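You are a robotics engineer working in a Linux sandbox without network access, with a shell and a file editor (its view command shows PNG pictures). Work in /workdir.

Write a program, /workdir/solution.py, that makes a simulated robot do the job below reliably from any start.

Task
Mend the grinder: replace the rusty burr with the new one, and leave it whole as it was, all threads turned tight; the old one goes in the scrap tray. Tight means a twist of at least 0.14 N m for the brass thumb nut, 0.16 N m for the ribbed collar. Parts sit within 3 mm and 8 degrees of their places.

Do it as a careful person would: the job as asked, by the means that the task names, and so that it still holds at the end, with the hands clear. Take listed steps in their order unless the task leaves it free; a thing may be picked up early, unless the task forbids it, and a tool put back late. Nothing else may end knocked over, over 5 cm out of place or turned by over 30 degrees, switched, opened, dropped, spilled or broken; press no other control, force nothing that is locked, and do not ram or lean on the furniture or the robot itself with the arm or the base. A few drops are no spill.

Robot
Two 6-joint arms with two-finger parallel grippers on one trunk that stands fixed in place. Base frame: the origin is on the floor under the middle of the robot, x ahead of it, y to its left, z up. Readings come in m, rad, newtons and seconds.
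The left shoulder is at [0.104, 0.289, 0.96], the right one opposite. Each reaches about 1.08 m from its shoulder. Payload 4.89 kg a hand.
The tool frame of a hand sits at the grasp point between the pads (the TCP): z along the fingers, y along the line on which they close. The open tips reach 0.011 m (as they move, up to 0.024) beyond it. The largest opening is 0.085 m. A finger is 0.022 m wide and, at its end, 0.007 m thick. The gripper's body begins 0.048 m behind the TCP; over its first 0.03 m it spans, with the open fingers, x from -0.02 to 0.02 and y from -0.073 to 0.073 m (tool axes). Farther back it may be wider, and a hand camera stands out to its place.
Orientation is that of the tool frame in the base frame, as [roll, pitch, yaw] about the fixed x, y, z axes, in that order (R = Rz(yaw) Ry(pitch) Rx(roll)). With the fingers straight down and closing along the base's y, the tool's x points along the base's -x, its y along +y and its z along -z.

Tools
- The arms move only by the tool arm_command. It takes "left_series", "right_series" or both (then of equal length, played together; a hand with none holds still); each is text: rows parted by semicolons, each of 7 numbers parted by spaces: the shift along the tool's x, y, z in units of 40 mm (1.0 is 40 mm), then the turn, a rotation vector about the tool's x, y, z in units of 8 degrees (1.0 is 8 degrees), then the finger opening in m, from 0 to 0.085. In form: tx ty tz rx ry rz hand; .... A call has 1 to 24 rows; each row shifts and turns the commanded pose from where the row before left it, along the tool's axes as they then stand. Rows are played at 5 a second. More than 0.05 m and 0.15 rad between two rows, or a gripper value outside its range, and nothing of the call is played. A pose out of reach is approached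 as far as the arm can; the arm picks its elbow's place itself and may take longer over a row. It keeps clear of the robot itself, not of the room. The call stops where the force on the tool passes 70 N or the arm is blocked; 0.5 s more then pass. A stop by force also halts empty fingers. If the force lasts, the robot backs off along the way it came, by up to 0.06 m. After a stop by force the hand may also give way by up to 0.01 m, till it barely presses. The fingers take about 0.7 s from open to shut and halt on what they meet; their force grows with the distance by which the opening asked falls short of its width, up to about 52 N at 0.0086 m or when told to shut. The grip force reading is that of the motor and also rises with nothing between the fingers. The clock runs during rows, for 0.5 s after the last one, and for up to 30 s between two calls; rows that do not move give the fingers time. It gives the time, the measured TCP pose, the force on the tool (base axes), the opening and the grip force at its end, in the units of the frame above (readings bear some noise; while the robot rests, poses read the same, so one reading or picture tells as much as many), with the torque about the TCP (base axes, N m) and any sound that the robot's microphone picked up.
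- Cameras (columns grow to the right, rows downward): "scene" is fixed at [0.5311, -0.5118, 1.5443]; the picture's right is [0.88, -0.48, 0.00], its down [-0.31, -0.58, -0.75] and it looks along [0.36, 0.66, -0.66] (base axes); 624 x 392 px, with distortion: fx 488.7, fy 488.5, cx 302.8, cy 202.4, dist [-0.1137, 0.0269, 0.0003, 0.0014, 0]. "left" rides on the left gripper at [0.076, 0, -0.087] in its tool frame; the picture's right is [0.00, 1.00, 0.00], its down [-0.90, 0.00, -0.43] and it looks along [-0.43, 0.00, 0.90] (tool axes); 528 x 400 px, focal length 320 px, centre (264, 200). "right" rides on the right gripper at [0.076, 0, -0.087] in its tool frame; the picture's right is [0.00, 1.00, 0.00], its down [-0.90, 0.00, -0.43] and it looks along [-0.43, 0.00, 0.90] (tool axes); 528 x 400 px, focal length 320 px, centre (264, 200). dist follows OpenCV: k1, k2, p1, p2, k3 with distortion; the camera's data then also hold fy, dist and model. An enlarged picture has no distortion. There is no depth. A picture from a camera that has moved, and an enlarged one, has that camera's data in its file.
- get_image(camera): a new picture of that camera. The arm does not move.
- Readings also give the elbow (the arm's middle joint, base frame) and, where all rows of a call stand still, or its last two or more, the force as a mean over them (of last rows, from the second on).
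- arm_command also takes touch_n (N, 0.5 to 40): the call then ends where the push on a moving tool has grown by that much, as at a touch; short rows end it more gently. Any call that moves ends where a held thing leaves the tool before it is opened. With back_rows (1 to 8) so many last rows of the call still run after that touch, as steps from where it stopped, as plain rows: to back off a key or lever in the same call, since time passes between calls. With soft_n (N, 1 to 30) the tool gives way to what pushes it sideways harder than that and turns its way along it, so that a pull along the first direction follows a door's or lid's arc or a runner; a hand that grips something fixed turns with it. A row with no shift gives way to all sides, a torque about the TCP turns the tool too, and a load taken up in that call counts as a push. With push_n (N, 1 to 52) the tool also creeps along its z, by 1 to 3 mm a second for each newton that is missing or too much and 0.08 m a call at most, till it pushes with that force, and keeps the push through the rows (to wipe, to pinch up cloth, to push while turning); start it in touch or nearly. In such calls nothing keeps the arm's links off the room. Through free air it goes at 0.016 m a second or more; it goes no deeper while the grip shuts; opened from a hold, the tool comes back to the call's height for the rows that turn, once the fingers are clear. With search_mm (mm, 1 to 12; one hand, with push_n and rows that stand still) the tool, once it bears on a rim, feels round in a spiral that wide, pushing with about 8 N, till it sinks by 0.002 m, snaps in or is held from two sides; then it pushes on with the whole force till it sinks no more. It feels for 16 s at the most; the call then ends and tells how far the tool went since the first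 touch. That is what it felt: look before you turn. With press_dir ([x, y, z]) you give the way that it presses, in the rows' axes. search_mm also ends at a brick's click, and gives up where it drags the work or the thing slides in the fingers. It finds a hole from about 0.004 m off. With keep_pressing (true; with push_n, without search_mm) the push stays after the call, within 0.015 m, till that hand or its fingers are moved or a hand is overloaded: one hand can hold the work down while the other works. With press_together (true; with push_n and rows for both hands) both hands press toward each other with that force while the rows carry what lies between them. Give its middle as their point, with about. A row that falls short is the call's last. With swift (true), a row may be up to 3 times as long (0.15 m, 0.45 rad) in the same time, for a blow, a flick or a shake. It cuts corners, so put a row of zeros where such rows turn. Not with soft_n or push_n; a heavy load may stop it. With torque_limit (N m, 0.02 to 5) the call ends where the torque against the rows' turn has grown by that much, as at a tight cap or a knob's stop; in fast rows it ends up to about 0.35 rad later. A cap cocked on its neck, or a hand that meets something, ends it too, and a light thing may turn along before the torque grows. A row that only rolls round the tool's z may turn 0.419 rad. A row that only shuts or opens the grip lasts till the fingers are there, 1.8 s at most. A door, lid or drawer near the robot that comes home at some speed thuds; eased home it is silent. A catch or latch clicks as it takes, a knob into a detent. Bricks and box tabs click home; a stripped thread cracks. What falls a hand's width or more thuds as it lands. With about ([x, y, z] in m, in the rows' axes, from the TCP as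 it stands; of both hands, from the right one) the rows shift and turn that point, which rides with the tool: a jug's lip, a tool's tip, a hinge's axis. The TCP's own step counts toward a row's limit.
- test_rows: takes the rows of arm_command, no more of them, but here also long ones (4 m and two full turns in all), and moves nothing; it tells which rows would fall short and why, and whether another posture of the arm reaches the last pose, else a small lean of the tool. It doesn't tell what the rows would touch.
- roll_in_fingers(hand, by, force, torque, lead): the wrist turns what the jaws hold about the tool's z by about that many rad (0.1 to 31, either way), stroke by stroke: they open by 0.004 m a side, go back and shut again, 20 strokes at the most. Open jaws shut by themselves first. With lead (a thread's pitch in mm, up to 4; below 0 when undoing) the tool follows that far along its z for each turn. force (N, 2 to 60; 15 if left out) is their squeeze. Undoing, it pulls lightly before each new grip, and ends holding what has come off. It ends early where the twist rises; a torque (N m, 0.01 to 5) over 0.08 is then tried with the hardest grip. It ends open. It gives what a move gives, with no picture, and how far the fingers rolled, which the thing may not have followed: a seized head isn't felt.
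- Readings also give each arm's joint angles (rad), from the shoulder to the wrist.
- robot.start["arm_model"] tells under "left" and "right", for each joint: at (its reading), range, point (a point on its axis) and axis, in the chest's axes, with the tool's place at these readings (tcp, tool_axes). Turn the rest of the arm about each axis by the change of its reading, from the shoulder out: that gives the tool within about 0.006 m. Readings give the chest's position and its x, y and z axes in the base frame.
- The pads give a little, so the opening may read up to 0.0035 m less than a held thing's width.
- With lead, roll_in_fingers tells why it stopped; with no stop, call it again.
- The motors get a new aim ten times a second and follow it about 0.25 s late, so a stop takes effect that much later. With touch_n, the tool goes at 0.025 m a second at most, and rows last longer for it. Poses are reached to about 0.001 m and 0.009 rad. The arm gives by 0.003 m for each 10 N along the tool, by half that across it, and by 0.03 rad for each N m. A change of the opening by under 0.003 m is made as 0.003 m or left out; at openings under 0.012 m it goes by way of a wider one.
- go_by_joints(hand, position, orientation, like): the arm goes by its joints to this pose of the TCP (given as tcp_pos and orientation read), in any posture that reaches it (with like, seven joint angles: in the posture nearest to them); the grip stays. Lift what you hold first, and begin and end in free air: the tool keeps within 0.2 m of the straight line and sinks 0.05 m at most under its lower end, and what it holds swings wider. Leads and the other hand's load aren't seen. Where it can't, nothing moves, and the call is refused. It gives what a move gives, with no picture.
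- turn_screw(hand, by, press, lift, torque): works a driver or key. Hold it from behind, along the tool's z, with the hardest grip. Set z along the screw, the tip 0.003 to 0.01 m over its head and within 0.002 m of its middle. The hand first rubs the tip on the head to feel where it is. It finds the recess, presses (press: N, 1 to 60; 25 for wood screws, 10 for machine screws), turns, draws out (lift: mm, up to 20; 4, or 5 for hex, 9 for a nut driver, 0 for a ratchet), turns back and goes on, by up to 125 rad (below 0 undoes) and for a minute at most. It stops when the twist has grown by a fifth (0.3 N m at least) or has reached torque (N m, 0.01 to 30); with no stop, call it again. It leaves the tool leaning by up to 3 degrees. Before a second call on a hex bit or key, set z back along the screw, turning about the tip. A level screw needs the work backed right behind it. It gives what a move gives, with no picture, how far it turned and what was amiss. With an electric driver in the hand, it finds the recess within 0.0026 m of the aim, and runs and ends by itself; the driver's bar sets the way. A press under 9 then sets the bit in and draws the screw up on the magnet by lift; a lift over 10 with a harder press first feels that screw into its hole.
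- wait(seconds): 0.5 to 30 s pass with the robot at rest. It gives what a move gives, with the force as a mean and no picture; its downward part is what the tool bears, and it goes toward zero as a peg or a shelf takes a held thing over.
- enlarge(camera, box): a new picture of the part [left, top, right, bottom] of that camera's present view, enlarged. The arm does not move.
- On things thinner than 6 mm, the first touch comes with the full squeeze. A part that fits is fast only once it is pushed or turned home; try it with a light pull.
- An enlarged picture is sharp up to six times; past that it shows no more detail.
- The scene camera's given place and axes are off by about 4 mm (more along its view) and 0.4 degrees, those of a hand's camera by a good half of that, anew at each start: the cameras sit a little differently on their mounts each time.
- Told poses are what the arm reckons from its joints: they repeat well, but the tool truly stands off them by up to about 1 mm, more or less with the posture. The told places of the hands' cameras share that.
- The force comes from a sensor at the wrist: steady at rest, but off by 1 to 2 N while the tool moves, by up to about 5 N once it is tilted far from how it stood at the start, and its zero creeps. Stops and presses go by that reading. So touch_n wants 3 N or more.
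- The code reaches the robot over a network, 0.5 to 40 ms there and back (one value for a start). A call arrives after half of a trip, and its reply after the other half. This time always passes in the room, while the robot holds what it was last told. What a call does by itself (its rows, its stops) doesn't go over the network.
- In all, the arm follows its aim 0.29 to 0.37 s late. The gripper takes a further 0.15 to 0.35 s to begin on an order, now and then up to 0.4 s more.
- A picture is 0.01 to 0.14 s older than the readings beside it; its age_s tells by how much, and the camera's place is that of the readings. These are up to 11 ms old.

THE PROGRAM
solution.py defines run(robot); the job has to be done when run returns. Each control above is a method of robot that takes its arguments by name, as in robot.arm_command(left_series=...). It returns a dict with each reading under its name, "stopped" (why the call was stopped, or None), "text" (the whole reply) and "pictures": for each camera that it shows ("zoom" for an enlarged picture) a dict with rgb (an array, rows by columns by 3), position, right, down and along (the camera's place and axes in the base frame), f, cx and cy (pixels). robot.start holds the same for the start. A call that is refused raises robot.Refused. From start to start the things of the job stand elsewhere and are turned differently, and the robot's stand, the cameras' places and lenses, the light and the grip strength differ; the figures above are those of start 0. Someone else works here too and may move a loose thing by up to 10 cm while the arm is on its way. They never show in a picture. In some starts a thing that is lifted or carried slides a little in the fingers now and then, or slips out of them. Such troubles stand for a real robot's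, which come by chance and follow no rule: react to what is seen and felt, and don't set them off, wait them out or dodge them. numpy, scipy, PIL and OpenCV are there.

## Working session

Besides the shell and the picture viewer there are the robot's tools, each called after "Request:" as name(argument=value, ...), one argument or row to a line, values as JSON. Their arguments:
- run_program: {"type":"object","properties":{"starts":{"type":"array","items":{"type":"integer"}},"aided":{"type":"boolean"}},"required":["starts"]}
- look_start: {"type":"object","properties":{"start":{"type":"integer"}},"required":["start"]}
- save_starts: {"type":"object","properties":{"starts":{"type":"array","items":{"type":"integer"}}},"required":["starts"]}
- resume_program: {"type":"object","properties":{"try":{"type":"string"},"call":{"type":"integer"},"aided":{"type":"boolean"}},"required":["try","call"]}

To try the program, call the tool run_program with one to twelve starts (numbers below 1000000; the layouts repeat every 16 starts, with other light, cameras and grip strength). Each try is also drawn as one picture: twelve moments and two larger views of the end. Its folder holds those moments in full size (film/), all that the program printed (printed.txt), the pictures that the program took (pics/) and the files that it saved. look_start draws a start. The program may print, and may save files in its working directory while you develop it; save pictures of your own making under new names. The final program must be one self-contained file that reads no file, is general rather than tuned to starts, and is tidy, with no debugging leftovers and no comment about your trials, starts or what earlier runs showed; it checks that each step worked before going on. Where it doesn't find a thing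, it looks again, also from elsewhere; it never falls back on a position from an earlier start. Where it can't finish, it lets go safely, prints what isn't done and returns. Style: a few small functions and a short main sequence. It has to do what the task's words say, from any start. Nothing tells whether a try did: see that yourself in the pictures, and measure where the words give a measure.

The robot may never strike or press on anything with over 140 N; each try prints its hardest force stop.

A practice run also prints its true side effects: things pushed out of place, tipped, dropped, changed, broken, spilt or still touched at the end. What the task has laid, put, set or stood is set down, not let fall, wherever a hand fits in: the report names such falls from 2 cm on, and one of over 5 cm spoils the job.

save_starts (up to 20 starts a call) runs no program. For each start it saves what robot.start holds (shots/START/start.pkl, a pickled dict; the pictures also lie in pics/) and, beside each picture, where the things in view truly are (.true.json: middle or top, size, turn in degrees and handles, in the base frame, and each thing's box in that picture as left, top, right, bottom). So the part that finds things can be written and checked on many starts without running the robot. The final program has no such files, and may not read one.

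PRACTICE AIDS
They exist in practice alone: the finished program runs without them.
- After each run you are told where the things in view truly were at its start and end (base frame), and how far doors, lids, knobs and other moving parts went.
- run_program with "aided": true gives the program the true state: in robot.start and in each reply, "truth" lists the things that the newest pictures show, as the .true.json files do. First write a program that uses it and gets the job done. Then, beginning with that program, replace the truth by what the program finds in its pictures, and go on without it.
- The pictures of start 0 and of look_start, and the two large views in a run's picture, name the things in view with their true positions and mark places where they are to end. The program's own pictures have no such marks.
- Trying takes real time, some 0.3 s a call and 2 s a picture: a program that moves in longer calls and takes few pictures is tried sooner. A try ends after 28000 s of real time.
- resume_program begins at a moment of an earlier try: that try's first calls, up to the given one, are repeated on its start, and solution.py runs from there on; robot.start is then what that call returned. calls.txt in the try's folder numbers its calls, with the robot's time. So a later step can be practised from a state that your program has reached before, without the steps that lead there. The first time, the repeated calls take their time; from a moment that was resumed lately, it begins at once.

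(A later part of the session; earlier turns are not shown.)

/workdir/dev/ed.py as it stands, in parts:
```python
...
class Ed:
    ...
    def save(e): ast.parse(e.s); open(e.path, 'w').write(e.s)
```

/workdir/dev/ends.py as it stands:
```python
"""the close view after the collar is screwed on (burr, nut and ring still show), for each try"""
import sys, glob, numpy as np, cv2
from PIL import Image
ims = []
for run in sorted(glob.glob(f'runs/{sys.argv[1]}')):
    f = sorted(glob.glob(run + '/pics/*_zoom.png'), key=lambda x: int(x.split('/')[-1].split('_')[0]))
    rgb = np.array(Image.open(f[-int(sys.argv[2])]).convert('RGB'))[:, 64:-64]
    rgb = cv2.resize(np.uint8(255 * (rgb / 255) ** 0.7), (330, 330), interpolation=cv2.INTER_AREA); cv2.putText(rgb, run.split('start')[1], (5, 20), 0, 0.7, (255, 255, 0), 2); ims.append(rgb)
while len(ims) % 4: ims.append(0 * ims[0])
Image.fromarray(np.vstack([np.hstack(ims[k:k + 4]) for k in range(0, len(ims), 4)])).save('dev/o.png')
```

View /workdir/dev/o.png

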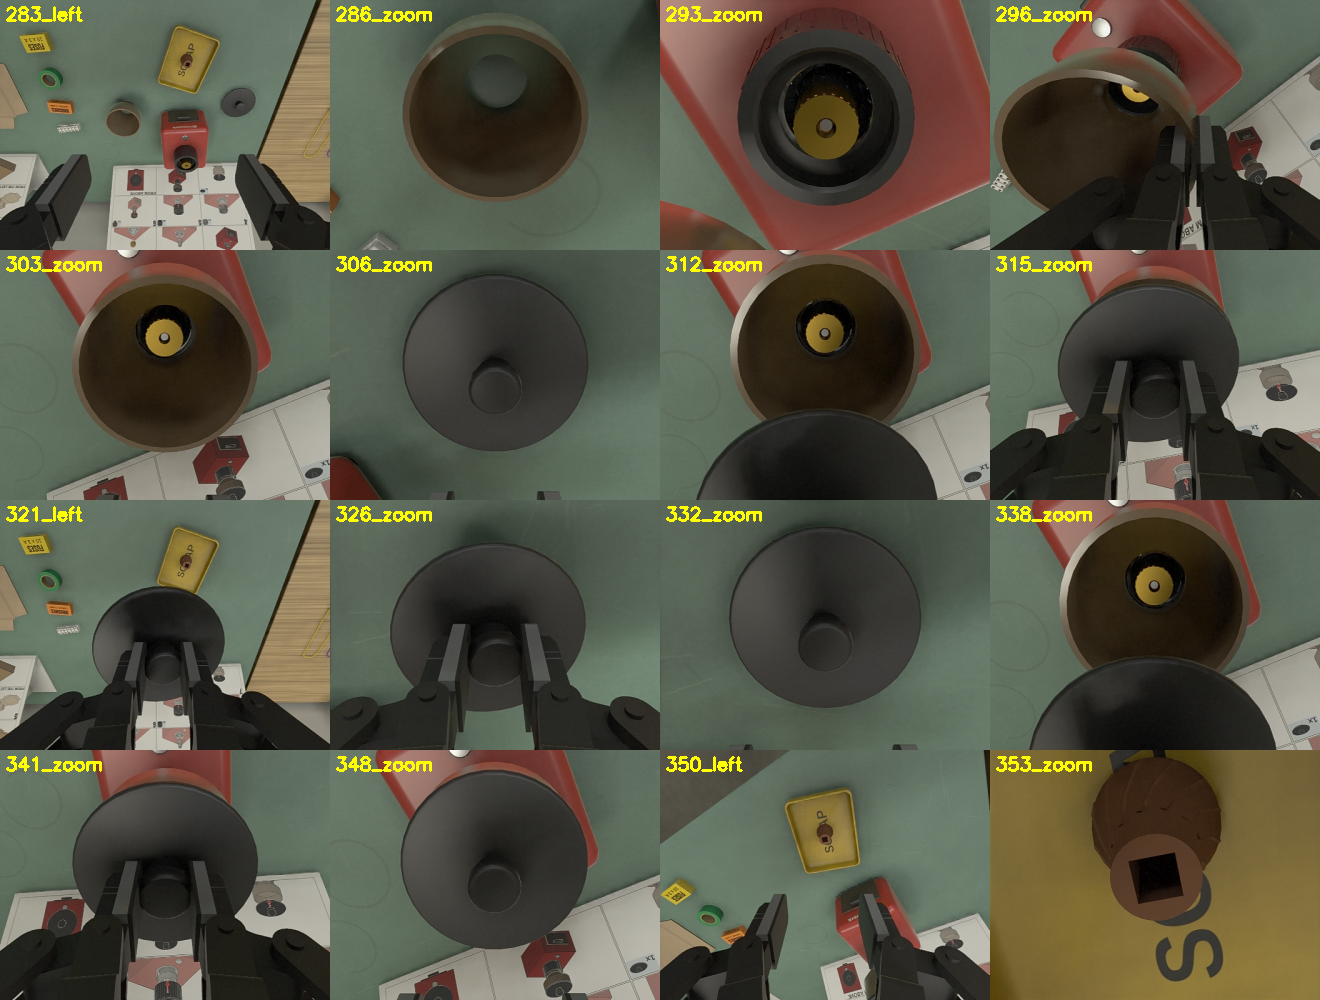

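View /workdir/dev/o2.png

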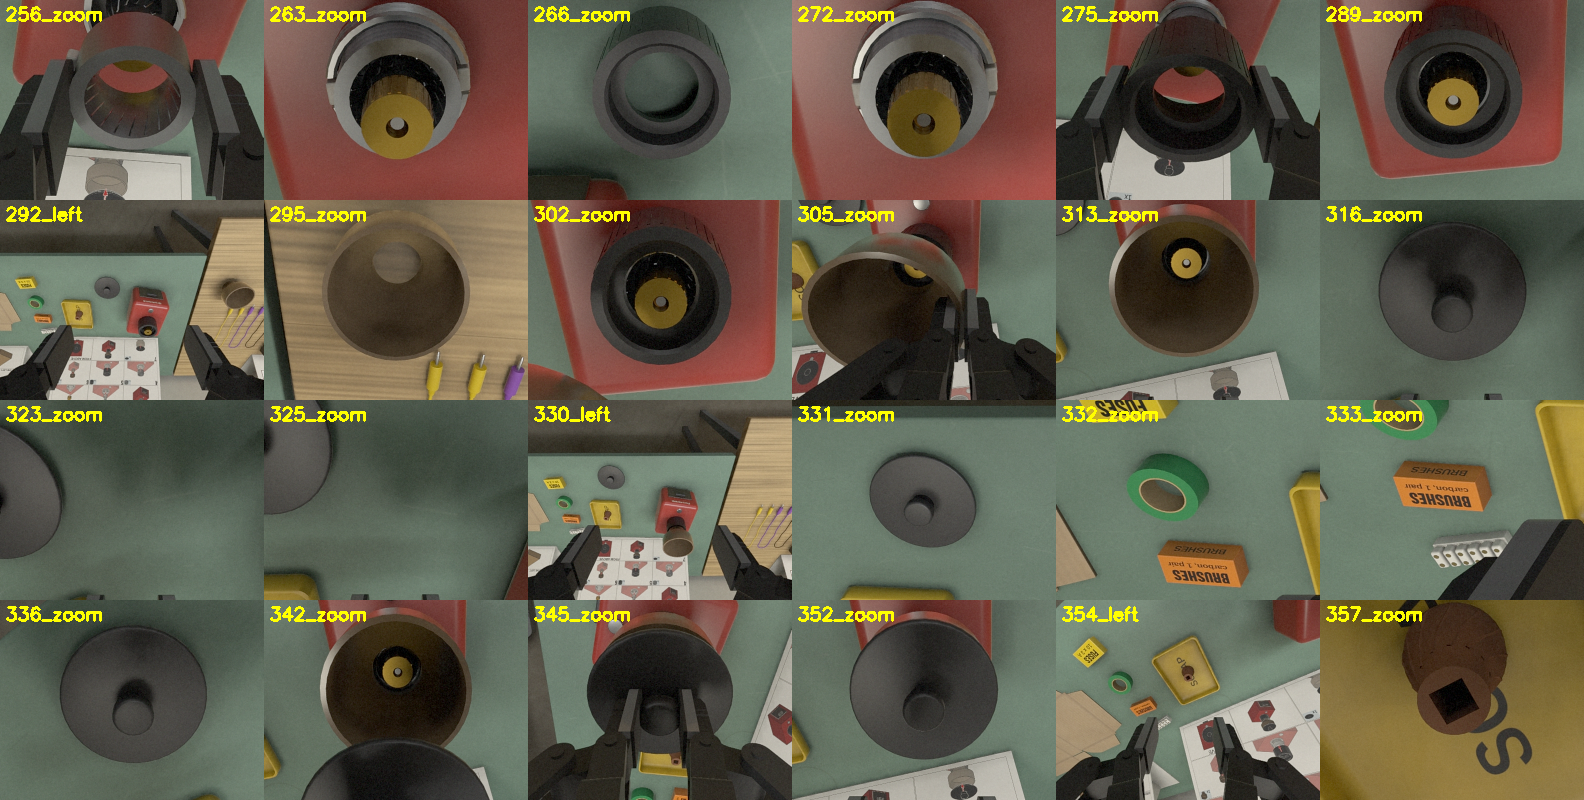

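```bash
cd /workdir && cmp solution.py dev/main_059.py && cmp solution.py runs/061_start264001/solution.py && echo same && python3 dev/ends.py '061_*' 10
```

```text
same
```

View /workdir/dev/o.png

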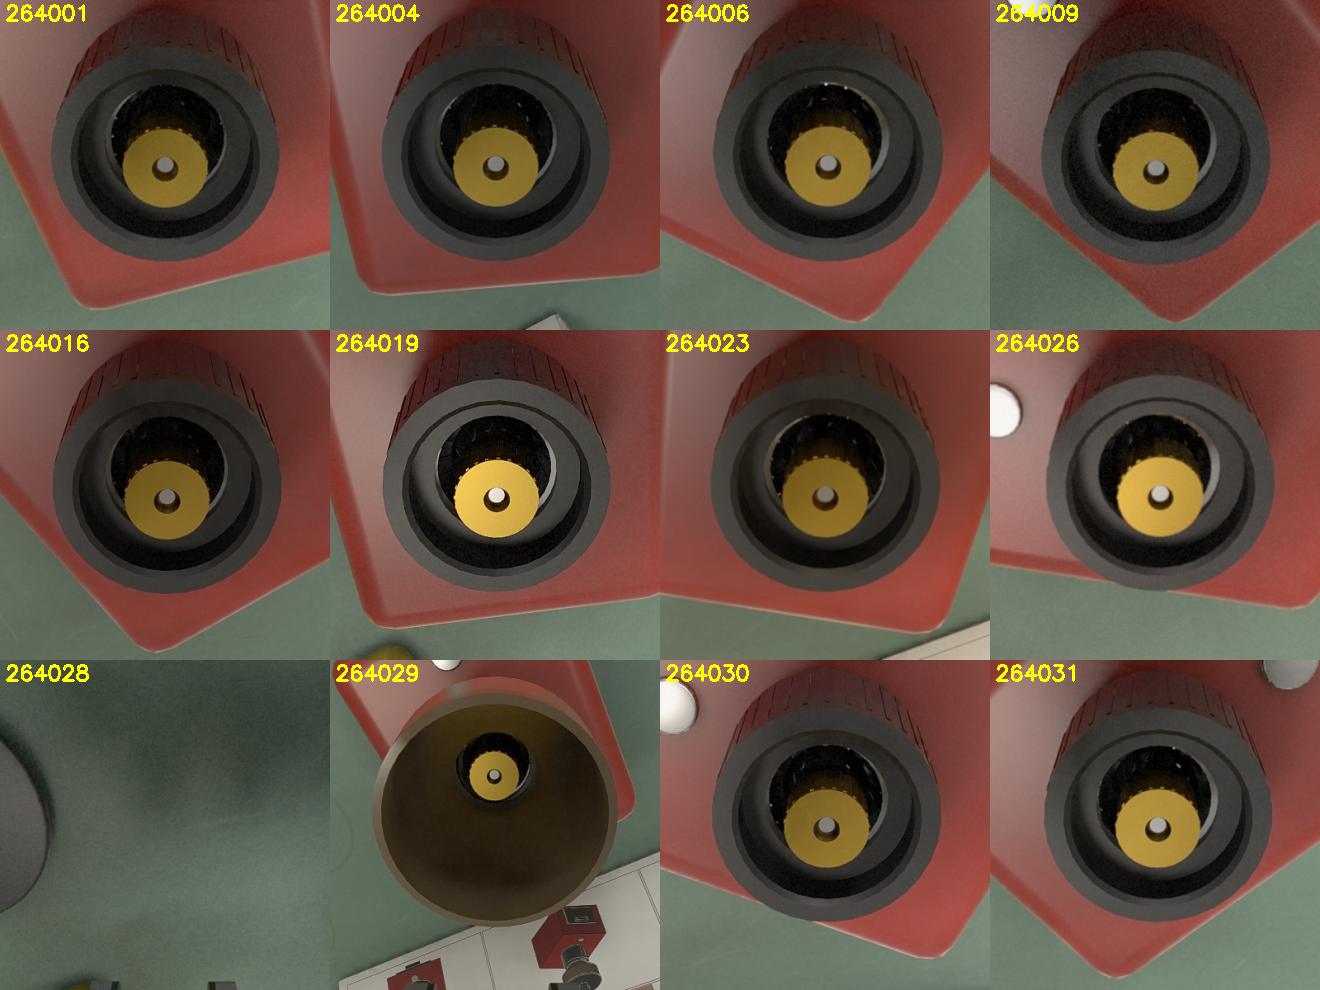

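Request:
run_program(
  starts=[640322,640325,640328,640331,640333,640337],
)

```text
start 640322: the program ran to its end; ended at 986 s after 305 calls; force stops 0; side effects: none; picture: runs/065_start640322/film.png
truly, at the start (base frame, m): coffee grinder middle [0.798, 0.004, 0.808], turned -94.0 degrees; new burr middle [0.957, -0.079, 0.755], turned 21.0 degrees; bean hopper middle [0.803, 0.004, 0.899], turned -94.0 degrees; hopper lid middle [0.803, 0.004, 0.941], turned -94.0 degrees; ribbed collar middle [0.803, 0.004, 0.857], turned -94.0 degrees; scrap top [0.94, -0.2, 0.744], turned -90.0 degrees
truly, at the end (base frame, m): coffee grinder middle [0.798, 0.004, 0.808], turned -94.0 degrees; new burr middle [0.803, 0.004, 0.85], turned -5.0 degrees; bean hopper middle [0.802, 0.003, 0.899], turned -97.0 degrees; hopper lid middle [0.802, 0.003, 0.941], turned -94.0 degrees; ribbed collar middle [0.803, 0.004, 0.858], turned -92.0 degrees; rusty burr middle [0.938, -0.2, 0.759], turned -90.0 degrees; scrap top [0.94, -0.2, 0.744], turned -90.0 degrees
truly, parts that move: spares box lid flap turns from 90 (shut) to 0 (open) degrees: 0 at the start, 0 to 0 on the way, 0 at the end; spares box left lid wing turns from 90 (shut) to 0 (open) degrees: 0 at the start, 0 to 0 on the way, 0 at the end; spares box lid turns from 90 (shut) to 0 (open) degrees: 0 at the start, 0 to 0 on the way, 0 at the end; spares box right lid wing turns from 90 (shut) to 0 (open) degrees: 0 at the start, 0 to 0 on the way, 0 at the end
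The grinder is mended.

start 640325: the program ran to its end; ended at 965 s after 295 calls; force stops 0; side effects: none; picture: runs/065_start640325/film.png
truly, at the start (base frame, m): coffee grinder middle [0.813, 0.127, 0.808], turned -120.0 degrees; new burr middle [0.894, -0.015, 0.755], turned 9.0 degrees; bean hopper middle [0.817, 0.124, 0.899], turned -120.0 degrees; hopper lid middle [0.817, 0.124, 0.941], turned -120.0 degrees; ribbed collar middle [0.817, 0.124, 0.857], turned -120.0 degrees; scrap top [0.808, -0.121, 0.744], turned 104.0 degrees; yellow plug middle [0.836, 0.465, 0.746], turned -90.0 degrees; yellow plug middle [0.836, 0.505, 0.746], turned -90.0 degrees
truly, at the end (base frame, m): coffee grinder middle [0.813, 0.127, 0.808], turned -120.0 degrees; bean hopper middle [0.816, 0.124, 0.899], turned -121.0 degrees; hopper lid middle [0.816, 0.124, 0.941], turned -120.0 degrees; ribbed collar middle [0.817, 0.124, 0.858], turned -118.0 degrees; rusty burr middle [0.805, -0.121, 0.759], turned -121.0 degrees; scrap top [0.808, -0.121, 0.744], turned 104.0 degrees
truly, parts that move: spares box lid flap turns from 90 (shut) to 0 (open) degrees: 0 at the start, 0 to 0 on the way, 0 at the end; spares box left lid wing turns from 90 (shut) to 0 (open) degrees: 0 at the start, 0 to 0 on the way, 0 at the end; spares box lid turns from 90 (shut) to 0 (open) degrees: 0 at the start, 0 to 0 on the way, 0 at the end; spares box right lid wing turns from 90 (shut) to 0 (open) degrees: 0 at the start, 0 to 0 on the way, 0 at the end
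The grinder is mended.

start 640328: the program ran to its end; ended at 995 s after 327 calls; force stops 0; side effects: none; picture: runs/065_start640328/film.png
truly, at the start (base frame, m): coffee grinder middle [0.909, 0.181, 0.808], turned -139.0 degrees; new burr middle [0.765, 0.08, 0.755], turned 9.0 degrees; bean hopper middle [0.912, 0.177, 0.899], turned -139.0 degrees; hopper lid middle [0.912, 0.177, 0.941], turned -139.0 degrees; ribbed collar middle [0.912, 0.177, 0.857], turned -139.0 degrees; scrap top [0.864, -0.084, 0.744], turned -152.0 degrees; yellow carton middle [0.715, -0.245, 0.749], turned -86.0 degrees
truly, at the end (base frame, m): coffee grinder middle [0.909, 0.181, 0.808], turned -139.0 degrees; bean hopper middle [0.912, 0.177, 0.899], turned -121.0 degrees; hopper lid middle [0.912, 0.177, 0.941], turned -140.0 degrees; ribbed collar middle [0.912, 0.177, 0.858], turned -138.0 degrees; rusty burr middle [0.863, -0.083, 0.759], turned -151.0 degrees; scrap top [0.864, -0.084, 0.744], turned -152.0 degrees
truly, parts that move: spares box lid flap turns from 90 (shut) to 0 (open) degrees: 0 at the start, 0 to 0 on the way, 0 at the end; spares box left lid wing turns from 90 (shut) to 0 (open) degrees: 0 at the start, 0 to 0 on the way, 0 at the end; spares box lid turns from 90 (shut) to 0 (open) degrees: 0 at the start, 0 to 0 on the way, 0 at the end; spares box right lid wing turns from 90 (shut) to 0 (open) degrees: 0 at the start, 0 to 0 on the way, 0 at the end
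the fingers met something on their way to the new burr
The grinder is mended.

start 640331: the program ran to its end; ended at 997 s after 297 calls; force stops 0; side effects: none; picture: runs/065_start640331/film.png
truly, at the start (base frame, m): coffee grinder middle [0.754, 0.138, 0.808], turned -70.0 degrees; new burr middle [0.702, 0.014, 0.755], turned 65.0 degrees; bean hopper middle [0.759, 0.139, 0.899], turned -70.0 degrees; hopper lid middle [0.759, 0.139, 0.941], turned -70.0 degrees; ribbed collar middle [0.759, 0.139, 0.857], turned -70.0 degrees; scrap top [0.79, -0.05, 0.744], turned -90.0 degrees; yellow carton middle [0.615, -0.195, 0.749], turned -86.0 degrees; yellow plug middle [0.736, 0.515, 0.746], turned -90.0 degrees; green tape roll middle [0.697, -0.195, 0.749], turned -90.0 degrees; yellow plug middle [0.736, 0.555, 0.746], turned -90.0 degrees; purple plug middle [0.736, 0.59, 0.746], turned -90.0 degrees; scrap tray middle [0.79, -0.05, 0.751], turned -90.0 degrees; orange carton middle [0.775, -0.195, 0.749], turned -96.0 degrees; purple plug middle [0.736, 0.63, 0.746], turned -90.0 degrees
truly, at the end (base frame, m): coffee grinder middle [0.754, 0.138, 0.808], turned -70.0 degrees; bean hopper middle [0.758, 0.14, 0.899], turned -72.0 degrees; hopper lid middle [0.757, 0.14, 0.941], turned -71.0 degrees; ribbed collar middle [0.758, 0.139, 0.858], turned -68.0 degrees; rusty burr middle [0.787, -0.048, 0.759], turned -90.0 degrees; scrap top [0.79, -0.05, 0.744], turned -90.0 degrees
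truly, parts that move: spares box lid flap turns from 90 (shut) to 0 (open) degrees: 0 at the start, 0 to 0 on the way, 0 at the end; spares box lid turns from 90 (shut) to 0 (open) degrees: 0 at the start, 0 to 0 on the way, 0 at the end; spares box left lid wing turns from 90 (shut) to 0 (open) degrees: 0 at the start, 0 to 0 on the way, 0 at the end; spares box right lid wing turns from 90 (shut) to 0 (open) degrees: 0 at the start, 0 to 0 on the way, 0 at the end
The grinder is mended.

start 640333: the program ran to its end; ended at 965 s after 295 calls; force stops 0; side effects: none; picture: runs/065_start640333/film.png
truly, at the start (base frame, m): coffee grinder middle [0.851, 0.075, 0.808], turned -87.0 degrees; new burr middle [0.686, -0.175, 0.755], turned 118.0 degrees; bean hopper middle [0.856, 0.076, 0.899], turned -87.0 degrees; hopper lid middle [0.856, 0.076, 0.941], turned -87.0 degrees; ribbed collar middle [0.856, 0.076, 0.857], turned -87.0 degrees; scrap top [0.657, 0.075, 0.744], turned 162.0 degrees; yellow carton middle [0.615, -0.245, 0.749], turned -86.0 degrees; scrap tray middle [0.657, 0.075, 0.751], turned 162.0 degrees
truly, at the end (base frame, m): coffee grinder middle [0.851, 0.075, 0.808], turned -87.0 degrees; bean hopper middle [0.855, 0.076, 0.899], turned -86.0 degrees; hopper lid middle [0.855, 0.075, 0.941], turned -88.0 degrees; ribbed collar middle [0.856, 0.076, 0.858], turned -85.0 degrees; rusty burr middle [0.655, 0.075, 0.759], turned -108.0 degrees; scrap top [0.657, 0.075, 0.744], turned 162.0 degrees
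truly, parts that move: spares box lid flap turns from 90 (shut) to 0 (open) degrees: 0 at the start, 0 to 0 on the way, 0 at the end; spares box lid turns from 90 (shut) to 0 (open) degrees: 0 at the start, 0 to 0 on the way, 0 at the end; spares box left lid wing turns from 90 (shut) to 0 (open) degrees: 0 at the start, 0 to 0 on the way, 0 at the end; spares box right lid wing turns from 90 (shut) to 0 (open) degrees: 0 at the start, 0 to 0 on the way, 0 at the end; spares box back wall turns from 90 (shut) to 0 (open) degrees: -0 at the start, -0 to -0 on the way, -0 at the end
The grinder is mended.

start 640337: the program ran to its end; ended at 977 s after 314 calls; force stops 0; side effects: none; picture: runs/065_start640337/film.png
truly, at the start (base frame, m): coffee grinder middle [0.848, 0.271, 0.808], turned -83.0 degrees; new burr middle [0.803, 0.032, 0.755], turned 155.0 degrees; bean hopper middle [0.853, 0.271, 0.899], turned -83.0 degrees; hopper lid middle [0.853, 0.271, 0.941], turned -83.0 degrees; ribbed collar middle [0.853, 0.271, 0.857], turned -83.0 degrees; scrap top [0.913, 0.081, 0.744], turned -109.0 degrees; yellow carton middle [0.715, -0.145, 0.749], turned -86.0 degrees
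truly, at the end (base frame, m): coffee grinder middle [0.848, 0.271, 0.808], turned -83.0 degrees; bean hopper middle [0.852, 0.272, 0.899], turned -83.0 degrees; hopper lid middle [0.853, 0.271, 0.941], turned -87.0 degrees; ribbed collar middle [0.853, 0.271, 0.858], turned -81.0 degrees; rusty burr middle [0.912, 0.081, 0.759], turned -110.0 degrees; scrap top [0.913, 0.081, 0.744], turned -109.0 degrees
truly, parts that move: spares box lid flap turns from 90 (shut) to 0 (open) degrees: 0 at the start, 0 to 0 on the way, 0 at the end; spares box lid turns from 90 (shut) to 0 (open) degrees: 0 at the start, 0 to 0 on the way, 0 at the end; spares box left lid wing turns from 90 (shut) to 0 (open) degrees: 0 at the start, 0 to 0 on the way, 0 at the end; spares box right lid wing turns from 90 (shut) to 0 (open) degrees: 0 at the start, 0 to 0 on the way, 0 at the end
the fingers did not close on the ring burr
The grinder is mended.
```

```bash
cd /workdir && python3 dev/ends.py '065_*' 10; python3 - <<'E'
import glob, numpy as np, cv2
from PIL import Image
run='runs/065_start640328'
f = sorted(glob.glob(run + '/pics/*.png'), key=lambda x: int(x.split('/')[-1].split('_')[0]))
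f = [p for p in f if 150 < int(p.split('/')[-1].split('_')[0]) < 240][:24]
ims = []
for p in f:
    rgb = np.array(Image.open(p).convert('RGB'))
    rgb = cv2.resize(np.uint8(255 * (rgb / 255) ** 0.7), (264, 200), interpolation=cv2.INTER_AREA)
    cv2.putText(rgb, p.split('/')[-1][:-4], (5, 20), 0, 0.6, (255, 255, 0), 2); ims.append(rgb)
while len(ims) % 6: ims.append(0 * ims[0])
Image.fromarray(np.vstack([np.hstack(ims[k:k + 6]) for k in range(0, len(ims), 6)])).save('dev/o2.png')
E
cat runs/06[015]_*/printed.txt | grep -v "is mended" | sort | uniq -c; cmp solution.py dev/main_059.py && echo final
```

```text
      1 the fingers did not close on the lid
      1 the fingers did not close on the ring burr
      1 the fingers met something on their way to the new burr
      1 the lid slipped out of the fingers
      2 the ring burr slipped out of the fingers
      1 there is nothing under the lid
final
```

View /workdir/dev/o.png

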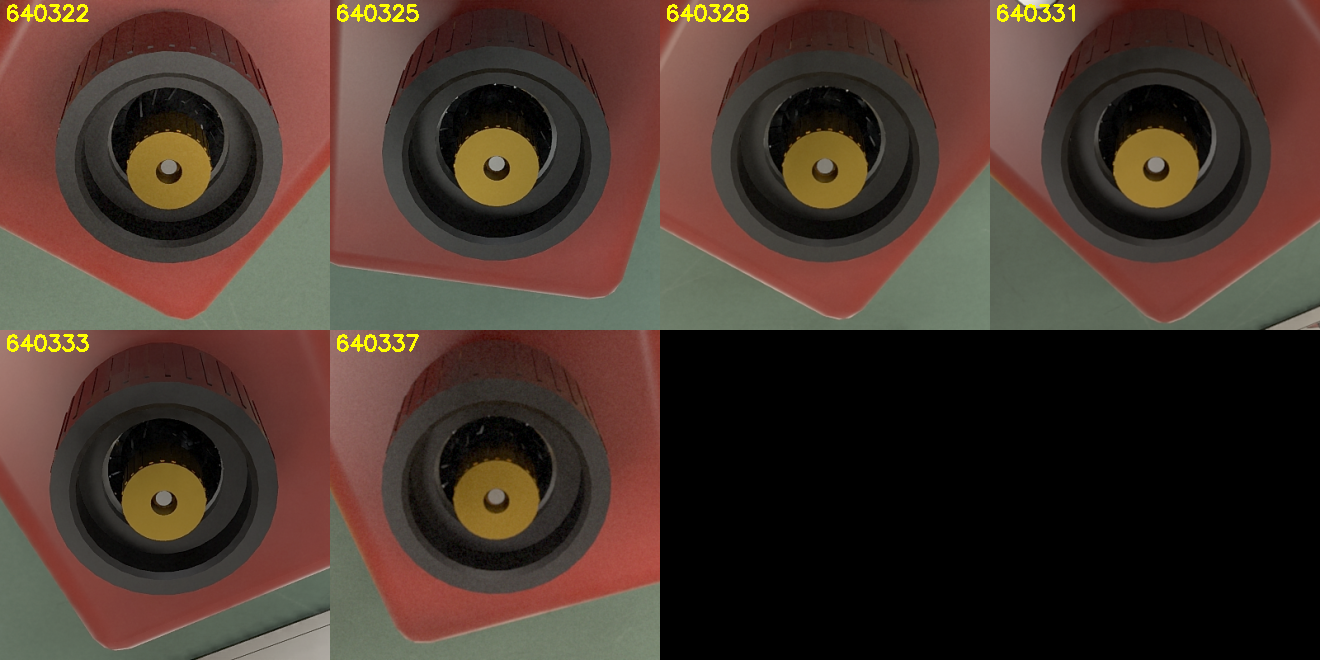

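View /workdir/dev/o2.png

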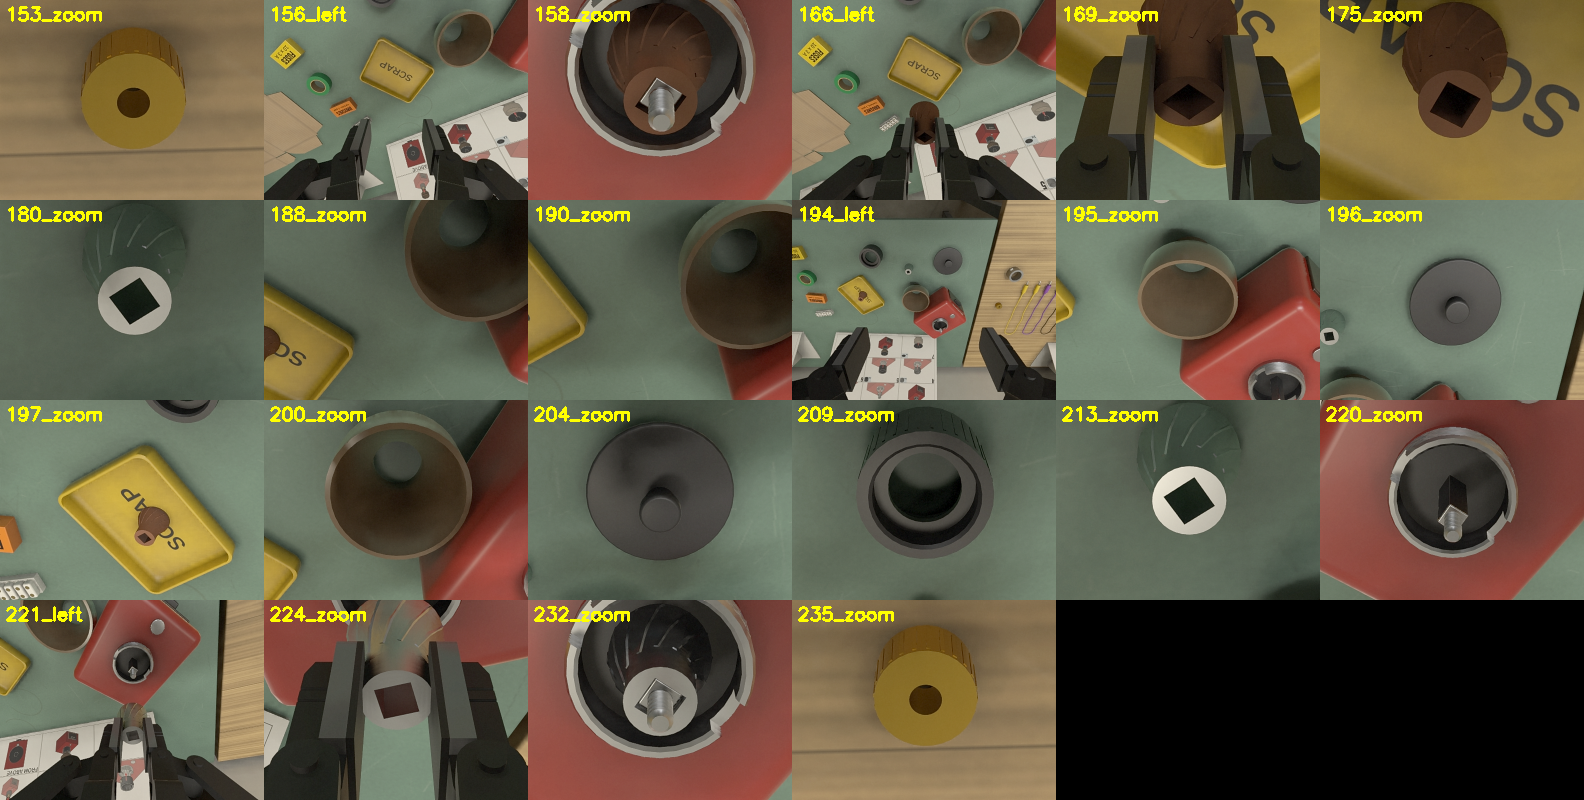

